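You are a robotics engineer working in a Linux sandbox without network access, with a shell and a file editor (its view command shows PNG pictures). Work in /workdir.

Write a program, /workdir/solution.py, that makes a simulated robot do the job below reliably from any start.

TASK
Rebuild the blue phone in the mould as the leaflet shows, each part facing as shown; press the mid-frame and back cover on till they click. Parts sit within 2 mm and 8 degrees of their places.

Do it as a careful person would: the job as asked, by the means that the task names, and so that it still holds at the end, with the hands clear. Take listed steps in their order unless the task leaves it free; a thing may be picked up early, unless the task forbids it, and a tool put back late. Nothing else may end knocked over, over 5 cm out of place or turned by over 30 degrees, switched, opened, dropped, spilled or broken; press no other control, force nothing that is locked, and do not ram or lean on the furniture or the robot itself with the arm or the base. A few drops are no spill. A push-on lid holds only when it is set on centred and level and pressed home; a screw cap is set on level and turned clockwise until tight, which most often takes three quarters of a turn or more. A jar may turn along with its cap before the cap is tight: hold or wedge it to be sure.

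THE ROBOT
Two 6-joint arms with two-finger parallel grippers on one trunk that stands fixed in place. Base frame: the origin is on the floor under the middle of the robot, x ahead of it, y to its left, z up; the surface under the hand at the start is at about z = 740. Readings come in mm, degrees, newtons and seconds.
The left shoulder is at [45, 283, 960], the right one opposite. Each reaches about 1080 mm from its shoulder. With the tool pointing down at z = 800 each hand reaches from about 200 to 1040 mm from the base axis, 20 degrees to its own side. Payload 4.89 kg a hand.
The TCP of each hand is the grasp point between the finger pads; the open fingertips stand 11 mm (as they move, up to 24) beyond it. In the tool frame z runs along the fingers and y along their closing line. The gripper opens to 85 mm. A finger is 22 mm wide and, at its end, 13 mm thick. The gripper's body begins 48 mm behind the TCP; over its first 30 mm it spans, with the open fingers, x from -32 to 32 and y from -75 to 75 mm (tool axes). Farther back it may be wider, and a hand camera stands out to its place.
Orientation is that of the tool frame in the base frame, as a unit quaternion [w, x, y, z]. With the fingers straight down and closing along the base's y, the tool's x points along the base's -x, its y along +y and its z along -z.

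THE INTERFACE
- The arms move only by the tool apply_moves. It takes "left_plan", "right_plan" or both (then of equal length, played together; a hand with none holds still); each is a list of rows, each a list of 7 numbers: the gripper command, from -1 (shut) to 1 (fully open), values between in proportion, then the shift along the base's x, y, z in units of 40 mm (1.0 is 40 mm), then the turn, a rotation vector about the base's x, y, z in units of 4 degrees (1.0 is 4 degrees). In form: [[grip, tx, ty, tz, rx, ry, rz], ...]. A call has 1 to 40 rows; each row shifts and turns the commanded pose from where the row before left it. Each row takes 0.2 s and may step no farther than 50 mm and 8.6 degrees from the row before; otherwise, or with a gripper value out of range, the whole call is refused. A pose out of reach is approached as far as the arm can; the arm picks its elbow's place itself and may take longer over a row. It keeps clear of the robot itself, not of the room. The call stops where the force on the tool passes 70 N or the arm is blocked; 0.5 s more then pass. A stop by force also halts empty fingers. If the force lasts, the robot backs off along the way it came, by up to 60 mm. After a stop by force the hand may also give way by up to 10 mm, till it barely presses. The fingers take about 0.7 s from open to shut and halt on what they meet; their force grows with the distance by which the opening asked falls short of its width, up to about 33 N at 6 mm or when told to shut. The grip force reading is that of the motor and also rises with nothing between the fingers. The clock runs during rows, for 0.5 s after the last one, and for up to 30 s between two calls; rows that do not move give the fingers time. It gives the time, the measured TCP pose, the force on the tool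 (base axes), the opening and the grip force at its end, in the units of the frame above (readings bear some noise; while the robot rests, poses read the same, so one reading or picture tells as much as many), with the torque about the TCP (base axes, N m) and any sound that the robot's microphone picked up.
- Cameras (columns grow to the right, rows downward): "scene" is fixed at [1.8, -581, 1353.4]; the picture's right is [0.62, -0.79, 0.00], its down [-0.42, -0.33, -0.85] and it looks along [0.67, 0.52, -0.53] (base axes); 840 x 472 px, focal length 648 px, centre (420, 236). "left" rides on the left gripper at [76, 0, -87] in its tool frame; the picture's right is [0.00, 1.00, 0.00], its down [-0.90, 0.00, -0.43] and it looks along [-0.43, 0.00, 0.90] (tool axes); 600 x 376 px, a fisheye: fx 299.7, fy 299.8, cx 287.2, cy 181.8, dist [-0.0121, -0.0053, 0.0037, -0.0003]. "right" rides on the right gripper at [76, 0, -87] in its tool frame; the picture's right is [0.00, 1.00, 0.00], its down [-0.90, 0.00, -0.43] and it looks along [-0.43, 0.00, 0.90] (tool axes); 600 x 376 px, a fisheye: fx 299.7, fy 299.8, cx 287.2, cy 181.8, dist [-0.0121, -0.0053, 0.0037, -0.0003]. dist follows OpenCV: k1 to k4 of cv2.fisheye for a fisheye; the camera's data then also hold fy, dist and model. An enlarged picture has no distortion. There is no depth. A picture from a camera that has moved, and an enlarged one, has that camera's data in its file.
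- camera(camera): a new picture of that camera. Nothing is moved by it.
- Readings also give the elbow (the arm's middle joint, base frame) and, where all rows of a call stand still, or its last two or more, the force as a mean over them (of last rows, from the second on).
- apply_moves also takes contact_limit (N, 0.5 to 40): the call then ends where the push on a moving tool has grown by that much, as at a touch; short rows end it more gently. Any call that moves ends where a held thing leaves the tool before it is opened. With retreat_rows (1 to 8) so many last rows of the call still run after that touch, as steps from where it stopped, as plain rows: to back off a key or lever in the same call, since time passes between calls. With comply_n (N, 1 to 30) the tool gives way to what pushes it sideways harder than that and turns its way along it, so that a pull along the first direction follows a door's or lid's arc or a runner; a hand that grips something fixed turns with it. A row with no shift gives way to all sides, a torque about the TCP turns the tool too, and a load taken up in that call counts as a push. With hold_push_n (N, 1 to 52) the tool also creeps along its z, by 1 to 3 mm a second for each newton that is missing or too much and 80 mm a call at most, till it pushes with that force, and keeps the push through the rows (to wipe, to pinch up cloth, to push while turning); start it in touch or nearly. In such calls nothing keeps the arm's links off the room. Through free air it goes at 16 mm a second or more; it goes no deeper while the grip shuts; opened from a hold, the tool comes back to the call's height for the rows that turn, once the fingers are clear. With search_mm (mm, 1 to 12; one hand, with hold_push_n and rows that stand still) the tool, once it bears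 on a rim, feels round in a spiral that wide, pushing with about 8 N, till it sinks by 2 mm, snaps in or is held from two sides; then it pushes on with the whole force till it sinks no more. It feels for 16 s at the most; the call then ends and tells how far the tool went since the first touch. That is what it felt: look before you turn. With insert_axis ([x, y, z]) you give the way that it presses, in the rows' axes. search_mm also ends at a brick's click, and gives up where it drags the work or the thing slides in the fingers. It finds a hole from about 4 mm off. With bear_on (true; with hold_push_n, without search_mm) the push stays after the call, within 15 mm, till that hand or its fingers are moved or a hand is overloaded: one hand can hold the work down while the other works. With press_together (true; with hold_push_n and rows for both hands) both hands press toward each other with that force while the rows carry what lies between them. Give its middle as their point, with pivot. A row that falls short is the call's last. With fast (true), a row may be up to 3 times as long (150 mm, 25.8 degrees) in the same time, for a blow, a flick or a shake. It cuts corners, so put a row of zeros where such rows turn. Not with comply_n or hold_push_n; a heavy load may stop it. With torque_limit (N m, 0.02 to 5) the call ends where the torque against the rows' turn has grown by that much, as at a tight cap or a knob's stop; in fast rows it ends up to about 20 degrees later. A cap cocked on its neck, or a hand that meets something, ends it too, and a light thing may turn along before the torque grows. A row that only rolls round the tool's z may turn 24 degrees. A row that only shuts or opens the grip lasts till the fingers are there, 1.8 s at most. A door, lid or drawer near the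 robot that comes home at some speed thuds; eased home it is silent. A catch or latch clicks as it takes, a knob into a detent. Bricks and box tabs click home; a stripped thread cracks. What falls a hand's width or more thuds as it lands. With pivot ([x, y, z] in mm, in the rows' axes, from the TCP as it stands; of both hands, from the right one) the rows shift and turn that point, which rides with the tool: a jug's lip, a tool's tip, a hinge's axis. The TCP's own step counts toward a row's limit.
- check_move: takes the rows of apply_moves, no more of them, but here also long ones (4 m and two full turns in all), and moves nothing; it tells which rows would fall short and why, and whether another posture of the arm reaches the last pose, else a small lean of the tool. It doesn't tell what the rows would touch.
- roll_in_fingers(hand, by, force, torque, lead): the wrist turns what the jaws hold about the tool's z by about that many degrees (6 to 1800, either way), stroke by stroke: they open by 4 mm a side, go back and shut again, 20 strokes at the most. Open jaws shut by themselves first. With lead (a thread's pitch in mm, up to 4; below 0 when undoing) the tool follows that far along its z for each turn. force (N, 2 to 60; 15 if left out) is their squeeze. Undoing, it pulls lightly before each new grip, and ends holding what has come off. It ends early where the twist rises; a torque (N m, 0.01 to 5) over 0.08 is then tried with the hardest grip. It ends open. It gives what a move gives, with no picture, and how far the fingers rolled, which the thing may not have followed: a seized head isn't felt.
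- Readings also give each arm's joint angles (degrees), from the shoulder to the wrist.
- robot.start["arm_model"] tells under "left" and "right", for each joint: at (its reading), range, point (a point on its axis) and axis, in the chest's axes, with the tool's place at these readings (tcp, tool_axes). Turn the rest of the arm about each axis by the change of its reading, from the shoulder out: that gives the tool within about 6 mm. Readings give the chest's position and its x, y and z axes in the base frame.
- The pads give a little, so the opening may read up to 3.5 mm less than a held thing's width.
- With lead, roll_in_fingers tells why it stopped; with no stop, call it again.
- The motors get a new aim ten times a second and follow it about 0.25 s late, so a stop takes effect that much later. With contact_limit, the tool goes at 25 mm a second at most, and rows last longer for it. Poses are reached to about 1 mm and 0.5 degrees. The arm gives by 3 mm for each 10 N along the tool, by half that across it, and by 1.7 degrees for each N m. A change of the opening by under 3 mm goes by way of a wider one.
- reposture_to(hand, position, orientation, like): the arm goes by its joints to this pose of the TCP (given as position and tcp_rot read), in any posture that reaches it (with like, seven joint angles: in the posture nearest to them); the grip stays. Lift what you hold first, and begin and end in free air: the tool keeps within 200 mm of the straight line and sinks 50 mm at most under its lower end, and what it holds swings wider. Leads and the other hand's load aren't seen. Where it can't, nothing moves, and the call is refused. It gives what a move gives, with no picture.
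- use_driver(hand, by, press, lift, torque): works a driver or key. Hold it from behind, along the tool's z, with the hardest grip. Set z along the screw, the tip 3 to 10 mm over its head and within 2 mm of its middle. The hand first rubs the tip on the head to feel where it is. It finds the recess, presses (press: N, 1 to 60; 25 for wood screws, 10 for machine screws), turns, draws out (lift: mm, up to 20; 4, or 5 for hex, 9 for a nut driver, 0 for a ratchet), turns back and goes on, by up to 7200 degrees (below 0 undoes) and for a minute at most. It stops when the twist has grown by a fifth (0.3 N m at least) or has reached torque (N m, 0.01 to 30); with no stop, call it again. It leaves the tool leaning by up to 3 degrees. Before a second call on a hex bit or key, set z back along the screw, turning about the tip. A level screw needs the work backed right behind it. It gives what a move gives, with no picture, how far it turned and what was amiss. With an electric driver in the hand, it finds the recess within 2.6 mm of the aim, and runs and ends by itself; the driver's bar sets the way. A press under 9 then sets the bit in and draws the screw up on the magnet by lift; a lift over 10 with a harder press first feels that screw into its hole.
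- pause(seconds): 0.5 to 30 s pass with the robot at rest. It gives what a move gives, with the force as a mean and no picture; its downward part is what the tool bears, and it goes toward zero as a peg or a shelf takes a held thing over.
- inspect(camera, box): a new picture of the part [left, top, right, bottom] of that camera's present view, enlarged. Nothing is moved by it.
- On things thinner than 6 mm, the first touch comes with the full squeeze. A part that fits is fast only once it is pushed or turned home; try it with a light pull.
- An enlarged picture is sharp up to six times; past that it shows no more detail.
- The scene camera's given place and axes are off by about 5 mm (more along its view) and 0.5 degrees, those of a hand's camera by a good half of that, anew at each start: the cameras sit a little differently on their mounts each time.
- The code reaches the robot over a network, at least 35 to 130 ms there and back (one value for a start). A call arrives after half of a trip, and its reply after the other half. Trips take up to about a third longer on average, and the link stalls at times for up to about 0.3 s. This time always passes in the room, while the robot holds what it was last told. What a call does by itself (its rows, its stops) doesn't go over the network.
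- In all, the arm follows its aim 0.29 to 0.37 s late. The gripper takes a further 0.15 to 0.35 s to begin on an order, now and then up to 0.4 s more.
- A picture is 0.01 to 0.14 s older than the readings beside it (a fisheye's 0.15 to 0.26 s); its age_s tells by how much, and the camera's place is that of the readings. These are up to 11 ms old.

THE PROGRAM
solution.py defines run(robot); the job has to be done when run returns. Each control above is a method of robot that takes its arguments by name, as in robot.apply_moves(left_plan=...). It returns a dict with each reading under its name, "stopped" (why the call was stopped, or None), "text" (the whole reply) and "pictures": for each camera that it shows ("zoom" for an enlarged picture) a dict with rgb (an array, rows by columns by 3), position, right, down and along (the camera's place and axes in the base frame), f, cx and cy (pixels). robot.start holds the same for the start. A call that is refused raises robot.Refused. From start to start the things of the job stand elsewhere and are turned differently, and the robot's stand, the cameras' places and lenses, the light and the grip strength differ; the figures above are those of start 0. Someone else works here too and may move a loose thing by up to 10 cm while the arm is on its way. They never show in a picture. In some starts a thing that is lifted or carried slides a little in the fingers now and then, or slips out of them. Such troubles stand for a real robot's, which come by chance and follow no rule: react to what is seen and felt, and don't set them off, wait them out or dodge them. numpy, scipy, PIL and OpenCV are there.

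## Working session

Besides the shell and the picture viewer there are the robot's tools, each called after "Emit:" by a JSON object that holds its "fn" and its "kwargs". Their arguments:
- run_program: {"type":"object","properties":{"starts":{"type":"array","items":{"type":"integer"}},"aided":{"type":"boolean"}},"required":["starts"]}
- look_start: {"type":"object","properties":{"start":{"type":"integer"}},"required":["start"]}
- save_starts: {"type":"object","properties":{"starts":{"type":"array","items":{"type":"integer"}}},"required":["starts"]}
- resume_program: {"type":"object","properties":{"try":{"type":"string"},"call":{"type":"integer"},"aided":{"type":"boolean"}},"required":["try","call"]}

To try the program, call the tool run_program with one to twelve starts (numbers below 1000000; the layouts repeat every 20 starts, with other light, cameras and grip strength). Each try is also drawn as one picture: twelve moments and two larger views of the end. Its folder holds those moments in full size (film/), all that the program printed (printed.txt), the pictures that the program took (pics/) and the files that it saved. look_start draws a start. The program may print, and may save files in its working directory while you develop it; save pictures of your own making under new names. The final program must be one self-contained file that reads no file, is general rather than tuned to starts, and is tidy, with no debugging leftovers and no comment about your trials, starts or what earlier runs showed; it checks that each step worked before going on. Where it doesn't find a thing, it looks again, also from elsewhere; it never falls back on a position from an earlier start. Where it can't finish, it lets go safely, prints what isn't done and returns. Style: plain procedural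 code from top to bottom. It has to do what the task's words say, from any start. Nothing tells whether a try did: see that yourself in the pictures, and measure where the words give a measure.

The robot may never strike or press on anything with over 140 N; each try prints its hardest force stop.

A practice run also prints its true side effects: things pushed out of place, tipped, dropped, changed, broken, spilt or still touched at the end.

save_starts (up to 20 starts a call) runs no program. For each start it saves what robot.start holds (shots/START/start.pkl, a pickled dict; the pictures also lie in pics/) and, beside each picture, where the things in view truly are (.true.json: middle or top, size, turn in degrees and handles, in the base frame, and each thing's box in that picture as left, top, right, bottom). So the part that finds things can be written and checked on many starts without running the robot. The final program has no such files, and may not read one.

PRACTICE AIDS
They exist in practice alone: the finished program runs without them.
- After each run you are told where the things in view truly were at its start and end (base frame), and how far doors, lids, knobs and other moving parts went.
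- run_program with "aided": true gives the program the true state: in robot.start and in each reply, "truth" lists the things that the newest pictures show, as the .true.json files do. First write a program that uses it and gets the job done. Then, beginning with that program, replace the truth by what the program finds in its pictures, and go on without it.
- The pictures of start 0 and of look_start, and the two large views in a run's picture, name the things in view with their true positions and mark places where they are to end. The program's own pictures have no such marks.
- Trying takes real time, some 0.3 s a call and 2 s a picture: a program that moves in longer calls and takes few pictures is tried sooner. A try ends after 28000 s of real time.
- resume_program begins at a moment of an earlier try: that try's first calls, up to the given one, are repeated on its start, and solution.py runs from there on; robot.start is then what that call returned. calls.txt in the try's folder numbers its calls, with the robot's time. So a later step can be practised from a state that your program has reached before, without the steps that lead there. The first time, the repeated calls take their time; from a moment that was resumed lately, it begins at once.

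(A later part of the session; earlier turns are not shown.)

```bash
cd /workdir; for s in "47 441 560" "58 496 590" "54 478 560" "45 428 640" "52 477 620" "56 460 620" "56 699 1150" "33 441 610" "42 424 780"; do echo "== $s"; python brief.py 044_start$s | cut -c1-210 | grep -v "^ bring" | grep -v "ro0 sl0 bi4.[79]"; done
```

```text
== 47 441 560
449 481, 147, 755], -87, 25 | G None | D c57.1 (18,0) | G pi0 ro-28 sl48 bi2.7 co26.1 le3 | G pi0 ro-28 sl63 bi2.7 co32.1 le3 | G pi0 ro-24 sl-54 bi2.9 co24.9 le1 | G pi0 ro-20 sl-57 bi1.5 co35.3 le5 | P c31.9 
460 483, 147, 755], -88, 25 | G None | D c57.2 (-18,-0) | G pi0 ro-28 sl48 bi2.7 co26.1 le3 | G pi0 ro-20 sl48 bi1.5 co34.4 le5 | G pi0 ro-28 sl-51 bi2.7 co26.3 le3 | G pi0 ro-20 sl-54 bi1.5 co34.9 le5 | P c33.
470 483, 147, 755], -88, 25 | G None | D c58.7 (-11,6) | G pi0 ro-28 sl48 bi2.7 co26.1 le3 | G pi0 ro-20 sl48 bi1.5 co34.4 le5 | G pi0 ro-24 sl-51 bi2.9 co24.6 le1 | G pi0 ro-20 sl-54 bi1.5 co34.9 le5 | P c34.3
481 484, 147, 755], -88, 25 | G None | D c58.6 (-12,7) | G pi0 ro-24 sl54 bi3.4 co21.2 le1 | G pi0 ro-20 sl57 bi2.5 co27.9 le5 | G pi0 ro-28 sl-51 bi2.7 co26.3 le3 | G pi0 ro-20 sl-54 bi1.5 co35 le5 | P c33.8 (
492 432, 145, 755], -87, 25 | G pi0 ro-24 sl48 bi2.4 co28.1 le1 | D c57.0 (18,0) | G pi0 ro-12 sl45 bi3.5 co19.3 le13 | G pi0 ro-24 sl15 bi2.1 co26.6 le1 | G None | G pi0 ro-20 sl54 bi1.5 co35 le5 | P c26.9 (-5
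503 382, 119, 754], -63, 24 | G pi0 ro-12 sl0 bi4 co14.9 le12 | D c41.2 (-18,-0) appT pick T 53.0 55.8 6.3 lay_down
550 472, 164, 750], -93, 8 | G pi0 ro0 sl63 bi4.7 co24.2 le7 | D c25.1 (-18,-0) | G pi0 ro0 sl9 bi4.7 co13.5 le7 | G pi0 ro0 sl33 bi4.7 co15.9 le7 | P c20.6 (-54,2) PUSH
== 58 496 590
504 480, 47, 755], -87, 25 | G None | D c57.0 (-18,0) | G pi0 ro-24 sl60 bi3.4 co24.2 le1 | G pi0 ro-24 sl60 bi2.9 co29.9 le1 | P c31.2 (-54,-4) PUSH
515 429, 43, 755], -86, 25 | G pi0 ro-24 sl48 bi3.4 co21 le1 | D c57.2 (18,-0) | G pi0 ro-24 sl24 bi3.6 co18.6 le1 | G pi0 ro-24 sl18 bi3.1 co19.9 le1 | G None | G pi0 ro-20 sl51 bi2 co31 le5 | P c25.6 (-48,-3)
529 427, 41, 755], -84, 25 | G pi0 ro24 sl-42 bi3.6 co20.6 le1 | D c56.9 (18,-0) | G pi0 ro24 sl-6 bi3.6 co17 le1 | G pi0 ro24 sl-30 bi3.6 co19.4 le1 | G pi0 ro-16 sl60 bi2.1 co33.4 le9 | G pi0 ro24 sl-54 bi3.9
588 461, -312, 743], -90, 0
== 54 478 560
492 475, 1, 756], -87, 24 | G pi0 ro-8 sl-39 bi2.6 co26.4 le16 | D c48.7 (-18,0) | G pi0 ro-24 sl36 bi3.1 co21.4 le2 | G pi0 ro-4 sl-60 bi3.2 co24.1 le20 | G pi0 ro-12 sl-36 bi4 co18.3 le12 | G pi0 ro-8 sl-51 b
503 488, -2, 755], -90, 25 | G None | D c56.8 (-18,0) | G pi0 ro-24 sl48 bi2.9 co24.4 le1 | G pi0 ro-16 sl51 bi1.1 co37.5 le9 | G pi0 ro-24 sl-48 bi2.9 co24.3 le1 | G pi0 ro-16 sl-48 bi1.6 co33.4 le9 | P c31.4 
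514 437, -3, 755], -89, 25 | G pi0 ro-24 sl48 bi2.9 co24.4 le1 | D c56.9 (-18,0) | G pi0 ro-12 sl51 bi3.6 co20 le13 | G pi0 ro-24 sl21 bi2.6 co23.5 le1 | G None | G pi0 ro-16 sl57 bi1.1 co38.2 le9 | P c27.0 (-5
528 439, -4, 755], -89, 24 | G pi0 ro24 sl-51 bi1.9 co32.8 le0 | D c56.4 (-18,0) | G pi0 ro-16 sl60 bi3.6 co23.4 le8 | G pi0 ro-24 sl48 bi1.9 co31.9 le0 | G None | G None | P c30.4 (-46,-1) PUSH
539 397, -4, 755], -88, 25 | G pi0 ro-20 sl63 bi3.5 co26.3 le5 | D c57.0 (18,-0) | G pi0 ro24 sl-60 bi1.4 co41.8 le1 | G pi0 ro-24 sl48 bi1.4 co36 le1 | P c43.0 (30,1) appT pick T 51.6 54.4 6.7 lay_down
== 45 428 640
436 516, 95, 755], -86, 25 | G pi0 ro-20 sl57 bi2 co31.6 le5 | D c57.2 (18,-0) | G pi0 ro-24 sl24 bi3.1 co20.3 le1 | G pi0 ro-24 sl48 bi3.4 co20.9 le1 | G None | P c27.3 (-54,-4) PUSH
447 466, 93, 755], -86, 25 | G pi0 ro-24 sl48 bi3.4 co20.8 le1 | D c57.0 (18,-0) | G pi0 ro-12 sl24 bi3.5 co17.2 le13 | G pi0 ro-12 sl48 bi3.6 co19.6 le13 | G pi0 ro-16 sl60 bi1.6 co36.9 le9 | G pi0 ro-24 sl57 
465 485, -262, 743], -92, 0 misplaced [] | G pi15 ro0 sl-58.6 bi1.7 co36.1 le15 | D c7.8 (16,9) | G pi-15 ro0 sl46.3 bi5.1 co17.7 le15 | G None | G pi0 ro0 sl-24 bi4.7 co5.7 le0 | G pi15 ro0 sl-30.8 bi5.9 co16.
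480 495, -256, 743], -92, 0 misplaced [] | G pi15 ro0 sl-49.3 bi4.3 co18 le15 | D c9.4 (-9,16) DRAG
495 492, -248, 743], -92, 0 misplaced [] | G pi0 ro0 sl0 bi3.7 co3.8 le0 appT pick T 53.0 56.0 5.5 bring_to_seat
519 531, -2, 755], -90, 19 | G pi0 ro0 sl0 bi2.7 co19.2 le20 appT pick F 53.0 52.9 0.1
534 531, -1, 754], -91, 23 | G pi0 ro8 sl63 bi1.7 co38.1 le14 | D c55.6 (18,-0) | G pi0 ro20 sl39 bi3.8 co19.1 le2 | G pi0 ro16 sl48 bi3.1 co22.1 le6 | G pi0 ro16 sl-33 bi3.4 co18.2 le6 | G pi0 ro16 sl-57 bi3.6
545 568, -2, 754], -90, 23 | G pi0 ro16 sl-54 bi1.6 co33.9 le7 | D c56.0 (18,-0) | G pi0 ro16 sl51 bi1.6 co33.7 le7 | G None | G pi0 ro12 sl-48 bi4.1 co19.4 le11 | G pi0 ro24 sl-48 bi2.9 co24.3 le1 | P c26.4 (5
553 568, -2, 754], -90, 23 | G pi0 ro16 sl-51 bi1.6 co33.6 le6 | G pi0 ro16 sl54 bi2.1 co30.2 le6 | G None | G pi0 ro12 sl-48 bi4.1 co19.4 le10 | G pi0 ro24 sl-48 bi2.9 co24.3 le2 | P c30.5 (54,-0) PUSH
561 568, -2, 754], -90, 23 | G pi0 ro16 sl-51 bi3.1 co22.3 le6 | G pi0 ro16 sl54 bi2.1 co30.1 le6 | G None | G pi0 ro24 sl-18 bi3.6 co17.5 le2 | G pi0 ro24 sl-42 bi3.6 co19.9 le2 | P c32.2 (54,-0) appT pick F 5
576 568, -1, 754], -91, 23 | G pi0 ro16 sl-51 bi3.6 co20 le6 appT pick F 52.4 53.0 1.1
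591 567, -2, 754], -91, 23 | G pi0 ro16 sl-51 bi2.1 co29.8 le6 | G None | G pi0 ro8 sl-48 bi3.7 co19.1 le14 | G pi0 ro24 sl-48 bi2.9 co24.4 le2 | P c34.7 (54,-1) appT pick F 52.4 53.5 1.7
606 567, -3, 755], -90, 19 | G pi0 ro8 sl-54 bi3.7 co19.4 le11 appT pick T 53.3 56.3 4.4 lay_down
== 52 477 620
485 491, 54, 755], -91, 19 | G pi0 ro0 sl0 bi1.2 co30.4 le19 | D c44.4 (18,0) | G pi0 ro-12 sl27 bi3.5 co17.1 le7 | G pi0 ro-12 sl51 bi3.6 co19.5 le7 | G pi0 ro-12 sl-24 bi3.5 co16.8 le7 | G pi0 ro-12 sl-48 bi3
493 491, 54, 755], -91, 19 | G pi0 ro0 sl0 bi2.2 co23 le19 | G pi0 ro-8 sl27 bi4.1 co16.8 le11 | G pi0 ro-8 sl51 bi4.2 co19.2 le11 | G pi0 ro-8 sl-24 bi4.1 co16.4 le11 | G pi0 ro-8 sl-48 bi4.2 co18.8 le11 | P c
508 491, 53, 755], -91, 19 | G pi0 ro0 sl15 bi1.7 co28.6 le19 | P None appT pick F 53.0 53.2 0.0
523 491, 53, 755], -91, 19 | G pi0 ro0 sl0 bi2.2 co23 le19 | G pi0 ro-8 sl24 bi3.6 co16.5 le11 | G pi0 ro-8 sl51 bi4.2 co19.2 le11 | G pi0 ro-8 sl-24 bi3.6 co16.5 le11 | G pi0 ro-8 sl-48 bi3.7 co18.9 le11 | P c
538 491, 52, 754], -90, 23 | G None | D c56.0 (-18,-0) | G pi0 ro-24 sl48 bi2.9 co24.4 le1 | G pi0 ro-16 sl51 bi1.6 co33.6 le7 | G pi0 ro-24 sl-48 bi2.9 co24.3 le1 | G pi0 ro-16 sl-48 bi1.6 co33.3 le7 | P c31.5
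549 439, 52, 754], -90, 23 | G pi0 ro-24 sl51 bi2.9 co24.7 le1 | D c55.9 (18,0) | G pi0 ro-12 sl54 bi4.1 co20.1 le11 | G pi0 ro-24 sl21 bi2.6 co23.5 le1 | G None | G pi0 ro-16 sl60 bi1.6 co36.8 le7 | P c27.1 (-
563 441, 49, 755], -92, 24 | G pi0 ro24 sl-51 bi2.9 co25.4 le0 | D c56.5 (18,0) | G pi0 ro24 sl0 bi3.1 co18.4 le0 | G pi0 ro24 sl-21 bi2.6 co24.2 le0 | G None | G pi0 ro-16 sl60 bi1.6 co36.9 le8 | P c25.4 (-54,
574 388, 37, 754], -79, 25 | G pi0 ro-24 sl6 bi3.6 co16.7 le0 | D c56.8 (-18,-0) appT pick F 50.5 50.5 0.0
589 388, 39, 754], -79, 25 | G pi0 ro-24 sl6 bi3.6 co16.7 le1 | D c57.1 (-18,-0) appT pick T 50.5 53.0 8.6 lay_down
== 56 460 620
468 478, -3, 755], -87, 25 | G None | D c57.0 (-18,-0) | G pi0 ro-24 sl48 bi2.9 co24.5 le1 | G pi0 ro-24 sl63 bi2.9 co30.6 le1 | G None | P c31.5 (-54,-3) PUSH
479 427, -6, 755], -86, 25 | G pi0 ro-24 sl48 bi3.4 co21 le1 | D c56.9 (18,0) | G pi0 ro-24 sl6 bi3.1 co18.7 le1 | G pi0 ro-24 sl48 bi3.4 co20.7 le1 | G None | G pi0 ro-16 sl48 bi1.6 co33.5 le9 | P c25.7 (-35,-
494 426, -5, 755], -88, 24 | G pi0 ro-24 sl48 bi2.9 co24.4 le1 | D c56.7 (18,0) | G pi0 ro-24 sl0 bi3.1 co17.7 le1 | G pi0 ro-24 sl21 bi3.1 co19.9 le1 | G None | G pi0 ro-16 sl45 bi1.4 co36.4 le8 | P c24.7 (-42
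511 427, -2, 755], -90, 25 | G pi0 ro-24 sl36 bi2.6 co25 le1 | D c56.8 (18,0) | G pi0 ro-12 sl39 bi3.5 co18.7 le13 | G pi0 ro-24 sl6 bi2.6 co22 le1 | G None | G pi0 ro-16 sl48 bi1.1 co37.2 le9 | P c25.7 (-54,-0
527 427, 0, 755], -93, 24 | G pi0 ro-24 sl48 bi2.9 co24.3 le1 | D c56.4 (18,0) | G pi0 ro-24 sl0 bi3.1 co17.6 le1 | G pi0 ro-24 sl6 bi3.1 co18.2 le1 | G None | G pi0 ro-16 sl48 bi1.6 co33.4 le8 | P c24.6 (-54,2
543 429, 1, 754], -91, 25 | G pi0 ro-24 sl48 bi2.9 co24.3 le0 | D c56.6 (18,0) | G pi0 ro-12 sl42 bi3.5 co19 le12 | G pi0 ro-24 sl9 bi2.6 co22.3 le0 | G None | G pi0 ro-16 sl48 bi1.6 co33.4 le8 | P c26.0 (-54,1
559 429, 2, 754], -90, 23 | G pi0 ro-24 sl48 bi2.9 co24.5 le2 | D c55.2 (18,0) | G pi0 ro-8 sl45 bi3.6 co18.9 le14 | G pi0 ro-24 sl9 bi2.6 co22.4 le2 | G None | G pi0 ro-16 sl51 bi1.6 co33.6 le6 | P c25.9 (-54,
573 430, 1, 754], -92, 25 | G pi0 ro28 sl-48 bi2.7 co26.8 le3 | D c57.0 (18,0) | G pi0 ro-12 sl42 bi3.5 co19.1 le13 | G pi0 ro-28 sl48 bi2.7 co26.2 le3 | G None | G pi0 ro-20 sl48 bi1.5 co34.5 le5 | P c26.1 (-5
== 56 699 1150
713 483, -132, 749], -92, 11 | G pi0 ro-12 sl24.6 bi2.2 co25.3 le4 | D c14.6 (-9,-16) | G pi0 ro0 sl39.9 bi4.9 co10.8 le11 | G pi-15 ro0 sl45.4 bi3.6 co17.8 le16 | G pi0 ro0 sl-52.2 bi4.9 co18.1 le11 | G pi0 ro
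724 482, -139, 747], -92, 3 | G pi0 ro-4 sl-46.1 bi1.4 co32.7 le1 | D c17.8 (7,-4) | G pi-15 ro0 sl42.4 bi3.6 co17.9 le16 | G pi0 ro-4 sl-49.2 bi0.9 co36.2 le1 | G pi0 ro-4 sl-33.8 bi1.4 co31.6 le1 | P c24.9 (-
735 485, -141, 748], -92, 3 | G pi0 ro0 sl-33.8 bi0.9 co26.4 le4 | G pi0 ro0 sl55.3 bi4.9 co17.9 le4 | G pi0 ro-4 sl-58.4 bi2.4 co27.3 le1 | P c25.1 (-41,1) PUSH
746 446, -140, 747], -92, 3 | G pi-30 ro0 sl43.1 bi4.9 co18.5 le31 | D c24.8 (-4,7) appT pick T 56.2 59.8 9.0 lay_down
816 454, -250, 751], -91, 7 | G pi150 ro0 sl-43.1 bi6.7 co34.1 le30 | D c132.2 (18,0) | G pi150 ro0 sl-43.1 bi6.7 co40.1 le30 | G pi165 ro0 sl0 bi6.4 co38.6 le16 | G pi150 ro0 sl-49.3 bi3.7 co32.7 le30 | G pi15
906 454, -250, 751], -91, 7 | G pi150 ro0 sl-55.4 bi2.7 co40.9 le30 | D c132.5 (-0,18) | G pi-120 ro0 sl37.8 bi4.8 co40.8 le60 | G pi150 ro0 sl-55.4 bi2.7 co40.9 le30 | G pi150 ro0 sl-55.4 bi6.2 co35.7 le30 | G
1034 454, -250, 751], -91, 7 | G pi150 ro0 sl-46.2 bi4.7 co32.5 le31 | D c130.9 (-9,-16) | G pi150 ro0 sl-46.2 bi4.7 co32.5 le31 | G pi150 ro0 sl-49.3 bi5.2 co33.2 le31 | G pi150 ro0 sl-46.2 bi4.7 co38 le31 | G
1042 454, -250, 751], -91, 7 | G pi150 ro0 sl-49.3 bi5.2 co33 le30 | D c131.3 (-9,-16) | G pi150 ro0 sl-46.2 bi4.7 co32.4 le30 | G pi150 ro0 sl-46.2 bi4.7 co32.5 le30 | G pi150 ro0 sl-46.2 bi4.7 co32.8 le30 | G
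== 33 441 610
455 495, 1, 754], -91, 25 | G None | D c56.6 (-18,0) | G pi0 ro-24 sl51 bi2.9 co24.6 le0 | G pi0 ro-16 sl54 bi1.6 co34.1 le8 | G pi0 ro-24 sl-42 bi2.6 co25.5 le0 | G pi0 ro-16 sl-48 bi1.6 co33.4 le8 | P c31.6 (
466 443, 2, 754], -91, 23 | G pi0 ro-24 sl54 bi3.4 co21.3 le2 | D c55.7 (18,-0) | G pi0 ro-24 sl3 bi3.1 co18 le2 | G pi0 ro-24 sl27 bi3.1 co20.4 le2 | G pi0 ro-16 sl63 bi2.1 co37.6 le6 | P c25.0 (-50,0) appT pi
481 444, 2, 754], -91, 23 | G pi0 ro-20 sl54 bi4 co20.7 le2 | D c55.6 (18,-0) | G pi0 ro-24 sl0 bi3.6 co15.8 le2 | G pi0 ro-20 sl24 bi3.8 co17.7 le2 | G pi0 ro-8 sl-63 bi1.2 co42.6 le14 | G pi0 ro-16 sl63 bi3.1
496 444, 2, 754], -90, 23 | G pi0 ro-24 sl54 bi2.9 co25 le2 | D c55.6 (-18,0) | G pi0 ro-12 sl57 bi4.1 co20.4 le10 | G pi0 ro-24 sl24 bi2.6 co23.9 le2 | P c27.4 (-54,-0) appT pick None 58.5 59.2 0.0
510 446, 0, 754], -90, 25 | G pi0 ro24 sl-57 bi2.4 co29.8 le1 | D c56.8 (18,-0) | G pi0 ro24 sl-3 bi2.6 co22.4 le1 | G pi0 ro24 sl-27 bi2.6 co24.8 le1 | G None | G None | P c29.4 (-54,-0) PUSH
520 446, 0, 754], -90, 25 | G pi0 ro24 sl-57 bi2.9 co26 le0 | G pi0 ro24 sl-3 bi2.6 co22.4 le0 | G pi0 ro-24 sl48 bi2.9 co24.4 le0 | G None | G pi0 ro-16 sl63 bi1.6 co41.5 le8 | P c34.3 (-54,-0) appT pick F 50.
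535 446, 0, 754], -91, 25 | G pi0 ro24 sl-54 bi2.9 co25.6 le0 | G pi0 ro24 sl0 bi2.6 co22.1 le0 | G pi0 ro-24 sl48 bi2.9 co24.4 le0 | G None | G pi0 ro-16 sl63 bi1.6 co41.5 le8 | P c33.3 (-54,0) appT pick F 50.
550 446, 1, 754], -92, 25 | G pi0 ro24 sl-57 bi2.9 co26 le0 | G pi0 ro24 sl-3 bi2.6 co22.4 le0 | G pi0 ro-24 sl48 bi2.9 co24.4 le0 | G None | G pi0 ro-16 sl63 bi1.1 co45.3 le8 | P c33.2 (-54,1) appT pick None 5
564 464, 2, 756], -87, 24 | G pi0 ro-4 sl-42 bi1.1 co35.3 le19 | D c50.7 (-9,-16) | G pi0 ro-16 sl3 bi1.9 co26.5 le7 | G pi0 ro-4 sl-54 bi1.7 co32.4 le19 | P c33.6 (-54,-4) PUSH
575 414, -4, 754], -86, 25 | G pi0 ro-24 sl48 bi2.9 co24.4 le0 | D c56.8 (18,-0) | G pi0 ro-12 sl24 bi4 co17.2 le12 | G pi0 ro-12 sl48 bi4.1 co19.6 le12 | G pi0 ro-16 sl57 bi1.6 co36.5 le8 | G pi0 ro-24 sl57 bi
== 42 424 780
432 581, 97, 755], -87, 25 | G None | D c56.9 (-18,-0) | G pi0 ro-24 sl48 bi2.9 co24.3 le1 | G pi0 ro-24 sl63 bi2.9 co30.3 le1 | P c31.3 (-54,-3) PUSH
443 531, 95, 755], -87, 25 | G pi0 ro-24 sl48 bi2.9 co24.3 le1 | G pi0 ro-12 sl57 bi3.6 co20.5 le13 | G pi0 ro-24 sl27 bi2.6 co24 le1 | G None | G pi0 ro-16 sl51 bi1.1 co37.5 le9 | P c28.8 (-40,-2) appT pick F 
458 532, 99, 755], -91, 25 | G pi0 ro-24 sl48 bi2.4 co28 le1 | G pi0 ro-12 sl48 bi3.6 co19.5 le13 | G pi0 ro-24 sl12 bi2.6 co22.5 le1 | G None | G pi0 ro-16 sl51 bi1.1 co37.4 le9 | P c29.1 (-54,1) appT pick F 5
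473 533, 99, 755], -92, 25 | G pi0 ro-24 sl48 bi2.9 co24.2 le0 | G pi0 ro-12 sl48 bi3.6 co19.5 le12 | G pi0 ro-24 sl12 bi2.6 co22.5 le0 | G None | G pi0 ro-16 sl51 bi1.1 co37.4 le8 | P c29.9 (-54,2) appT pick F
488 533, 100, 755], -92, 25 | G pi0 ro-24 sl48 bi2.4 co28 le1 | G pi0 ro-24 sl12 bi2.6 co22.5 le1 | G None | G pi0 ro-16 sl51 bi1.1 co37.4 le9 | P c32.3 (-30,1) appT pick F 50.5 50.8 1.4
503 533, 101, 754], -92, 25 | G pi0 ro-24 sl48 bi2.9 co24.3 le1 | G pi0 ro-12 sl48 bi4.1 co19.5 le13 | G pi0 ro-24 sl12 bi2.6 co22.5 le1 | G None | G pi0 ro-16 sl51 bi1.6 co33.7 le9 | P c29.3 (-54,2) appT pick 
518 533, 101, 754], -92, 25 | G pi0 ro-24 sl48 bi2.9 co24.2 le1 | G pi0 ro-12 sl48 bi3.6 co19.5 le13 | G pi0 ro-24 sl12 bi2.6 co22.5 le1 | G None | G pi0 ro-16 sl51 bi1.1 co37.4 le9 | P c29.6 (-54,2) appT pick 
534 534, 101, 754], -92, 25 | G pi0 ro-24 sl48 bi2.4 co28 le1 | G pi0 ro-12 sl51 bi3.6 co19.8 le13 | G pi0 ro-24 sl15 bi2.6 co22.8 le1 | G None | G pi0 ro-16 sl54 bi1.1 co37.7 le9 | P c28.7 (-54,2) appT pick F 
549 534, 101, 754], -91, 25 | G pi0 ro-24 sl48 bi2.9 co24.2 le1 | G pi0 ro-12 sl48 bi3.6 co19.5 le13 | G pi0 ro-24 sl12 bi2.6 co22.5 le1 | G None | G pi0 ro-16 sl51 bi1.6 co33.7 le9 | P c29.1 (-54,1) appT pick 
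564 534, 101, 754], -92, 25 | G pi0 ro-24 sl48 bi2.4 co28 le1 | G pi0 ro-12 sl48 bi3.6 co19.5 le13 | G pi0 ro-24 sl12 bi2.6 co22.5 le1 | G None | G pi0 ro-16 sl54 bi1.1 co37.7 le9 | P c28.8 (-54,1) appT pick F 
579 534, 101, 754], -92, 25 | G pi0 ro-24 sl48 bi2.9 co24.2 le1 | G pi0 ro-12 sl48 bi3.6 co19.5 le13 | G pi0 ro-24 sl12 bi2.6 co22.5 le1 | G pi0 ro-16 sl63 bi1.1 co45.2 le9 | G pi0 ro-24 sl60 bi2.9 co27.7 le1 |
761 535, 156, 754], 89, 180 misplaced [] | G pi135 ro0 sl3.2 bi18.9 co25.4 le45 | D c134.0 (18,0) | G pi135 ro0 sl6.4 bi18.7 co25.8 le45 | G pi135 ro0 sl0 bi18.7 co25.1 le45 | G pi150 ro0 sl0 bi15.3 co27.8 le30
```

```bash
cd /workdir; ls; cat build.sh; wc -l src/*.py; diff -r src_043 src
```

```text
allviews.pkl
brief.py
build.sh
cal.py
campairs.pkl
camviews.pkl
collect.py
data.py
dev.py
drops.py
ed.py
eng.py
exp1.py
exp2.py
exp3.py
exp_lib.py
fit_batt.pkl
fit_board.pkl
fit_cam.pkl
fit_cover.pkl
fit_ear.pkl
fit_frame.pkl
fit_jack.pkl
fit_mid.pkl
fit_motor.pkl
fit_port.pkl
fit_spk.pkl
good_037.py
init.pkl
lib0.py
m2.py
m3.py
m4.py
m5.py
m6.py
m7.py
m8.py
m9.py
m_mould.py
mont.py
mos.py
mould_fit.pkl
mould_fit2.pkl
mould_fit3.pkl
o1.txt
o2.txt
partviews.pkl
pics
q.py
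runs
seqs.pkl
shots
solution.py
src
src_037
src_043
src_old
src_push
start0
summ.py
t1.py
t10.py
t11.py
t12.py
t13.py
t14.py
t15.py
t16.py
t17.py
t18.py
t19.py
t2.py
t20.py
t21.py
t22.py
t23.py
t24.py
t3.py
t30.py
t31.py
t32.py
t33.py
t34.py
t35.py
t36.py
t37.py
t38.py
t39.py
t4.py
t5.py
t6.py
t7.py
t8.py
t9.py
tail_dev.py
tail_drop.py
tail_log.py
tail_res.py
v
x1.py
x2.py
x3.py
x4.py
x5.py
x6.py
x7.py
x8.py
#!/bin/sh
cat src/[a-z]_*.py "$@" > solution.py && python -m pyflakes solution.py 2>/dev/null | grep -v redefinition; python -c "import ast;ast.parse(open('solution.py').read())"; wc -l solution.py
  120 src/a_geometry.py
   95 src/b_models.py
  295 src/c_vision.py
  187 src/d_motion.py
  342 src/e_plan.py
  154 src/f_find.py
  209 src/g_handle.py
  136 src/h_job.py
 1538 total
diff -r src_043/e_plan.py src/e_plan.py
114c114
<     outline = body.prisms[0].outline if name == 'motor' else rectangle(0, 0, *body.size[:2], 0.3)
---
>     outline = body.prisms[0].outline if name == 'motor' or is_large(name) else rectangle(0, 0, *body.size[:2], 0.3)
210,211c210,211
<         grasp.cost = (onward + (7 if is_large(name) else 3) * max(0, 3.4 - grasp.bite) + 0.1 * abs(grasp.slide)
<                       + 0.3 * max(0, 9 - grasp.length) * (name != 'motor')
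---
>         weakness = 3 * max(0, 3.4 - grasp.bite) + 0.3 * max(0, 9 - grasp.length) * (name != 'motor')
>         grasp.cost = (onward + weakness * (2.5 if is_large(name) else 1) + 0.1 * abs(grasp.slide)
257a258,275
> def free_run(name, path, heights):
>     """How many steps of a path a part can slide before it meets something or comes to a drop."""
>     centre, ground = centre_of(name), -widened(-heights, 2 + BODIES[name].radius / 2.5)
>     core = inset(carry(world.parts[name], hull_points(name)), 1.5)
>     core[:, 2] += 1 + is_large(name) + np.clip(-clearance(heights, core), 0, 3)
>     falls = clearance(ground, centre + path[:, 0]) > clearance(ground, centre) + 3.5
>     return leading((clearance(heights, core + path).min(1) > 0) & ~falls)
> 
> 
> def onward_cost(hand, name, shift, to_seat, plain):
>     """What it would cost to slide a part and then to grasp it."""
>     place, doubt = world.parts[name], tried(heading(name, shift))
>     world.parts[name] = pose(shift) @ place
>     grasp = best_grasp(hand, name, to_seat, True) if plain else choose_grasp(hand, name, to_seat)
>     world.parts[name] = place
>     return 7 + 6 * doubt + (grasp.cost if grasp else 40)
> 
> 
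260,264c278,279
<     place, centre, heights = world.parts[name], centre_of(name), height_map(others(name))
<     tight, ground = widened(heights, 1), -widened(-heights, 2 + BODIES[name].radius / 2.5)
<     core = inset(carry(place, hull_points(name)), 1.5)
<     core[:, 2] += 1 + np.clip(-clearance(heights, core), 0, 3)
<     holds, options = fingerholds(hand, name)[:150], []
---
>     centre, heights = centre_of(name), height_map(others(name))
>     tight, holds, options = widened(heights, 1), fingerholds(hand, name)[:150], []
267,269c282
<         falls = clearance(ground, centre + path[:, 0]) > clearance(ground, centre) + 3.5
<         room = leading((clearance(heights, core + path).min(1) > 0) & ~falls)
<         drags = []
---
>         room, drags = free_run(name, path, heights), []
277,283c290,292
<             best = min(drags, key=lambda drag: drag.cost)
<             best.cost += 7 + 6 * tried(heading(name, best.shift)) + tilt_of(place) / 3 * is_large(name)
<             world.parts[name] = pose(best.shift) @ place
<             grasp = best_grasp(hand, name, to_seat, True) or is_large(name) and best_grasp(hand, name, to_seat, False)
<             best.cost += grasp.cost if grasp else 40
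<             world.parts[name] = place
<             options.append(best)
---
>             options.append(min(drags, key=lambda drag: drag.cost))
>             slippery = tilt_of(world.parts[name]) / 2 * (name in PRESSED)
>             options[-1].cost += slippery + onward_cost(hand, name, options[-1].shift, to_seat, True)
284a294,316
> 
> 
> def choose_push(hand, name, to_seat):
>     """How the shut fingertips best push a long part by one end to where it can be grasped well."""
>     place, centre, heights = world.parts[name], centre_of(name), height_map(others(name))
>     tight, options = widened(heights, 1), []
>     for yaw in yaw_of(place) + np.array([90, 270]):
>         axes = upright(centre, yaw)
>         along, across, depth = carry(inv(axes) @ place, hull_points(name)).T
>         path, about = np.arange(1, 55)[:, None, None] * axes[:3, 0], 180 * (abs(wrist_turn(hand, axes)) > 150)
>         for distance in range(free_run(name, path, heights), 10, -24):
>             pushes = []
>             for aside in range(-20, 21, 4):
>                 tips = axes @ pose((along.min() - 14, aside, 0), (0, 0, about))
>                 swept = carry(tips, hand_points(-2 * GAP)) + path[:distance]
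>                 rise = 0.8 - clearance(tight, swept).min()
>                 if depth[(along < along.min() + 5) & (abs(across - aside) < 6)].min(initial=99) + rise < -2.5:
>                     cost = abs(aside) / 5 + 0.3 * leaflet_overlap(np.vstack(swept), centre)
>                     pushes.append(SimpleNamespace(pose=raised(tips, rise), shift=path[distance - 1, 0], cost=cost))
>             if pushes:
>                 options.append(min(pushes, key=lambda push: push.cost))
>                 options[-1].cost += onward_cost(hand, name, options[-1].shift, to_seat, False)
>     return min(options, key=lambda push: push.cost, default=None)
diff -r src_043/g_handle.py src/g_handle.py
139a140,148
> def push_part(hand, name, push):
>     world.failed += [pose(centre_of(name)), heading(name, push.shift)]
>     tool = hover(hand, name, push.pose, 0)
>     if tool is not None and not touch(hand, tool):
>         move(hand, pose(push.shift) @ tool, stride=4, contact_limit=6)
>         world.parts[name] = pose(hand.aim[:3, 3] - tool[:3, 3]) @ world.parts[name]
>     back_off(hand, 30)
> 
> 
168,170c177,179
<     if drag and (grasp is None or drag.cost < grasp.cost):
<         drag_part(hand, name, drag)
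<     elif grasp is None:
---
>     push = choose_push(hand, name, to_seat) if is_large(name) and (grasp is None or grasp.cost > 20) else None
>     best = min(filter(None, (grasp, drag, push)), key=lambda option: option.cost, default=None)
>     if best is None:
171a181,184
>     elif best is drag:
>         drag_part(hand, name, drag)
>     elif best is push:
>         push_part(hand, name, push)
```

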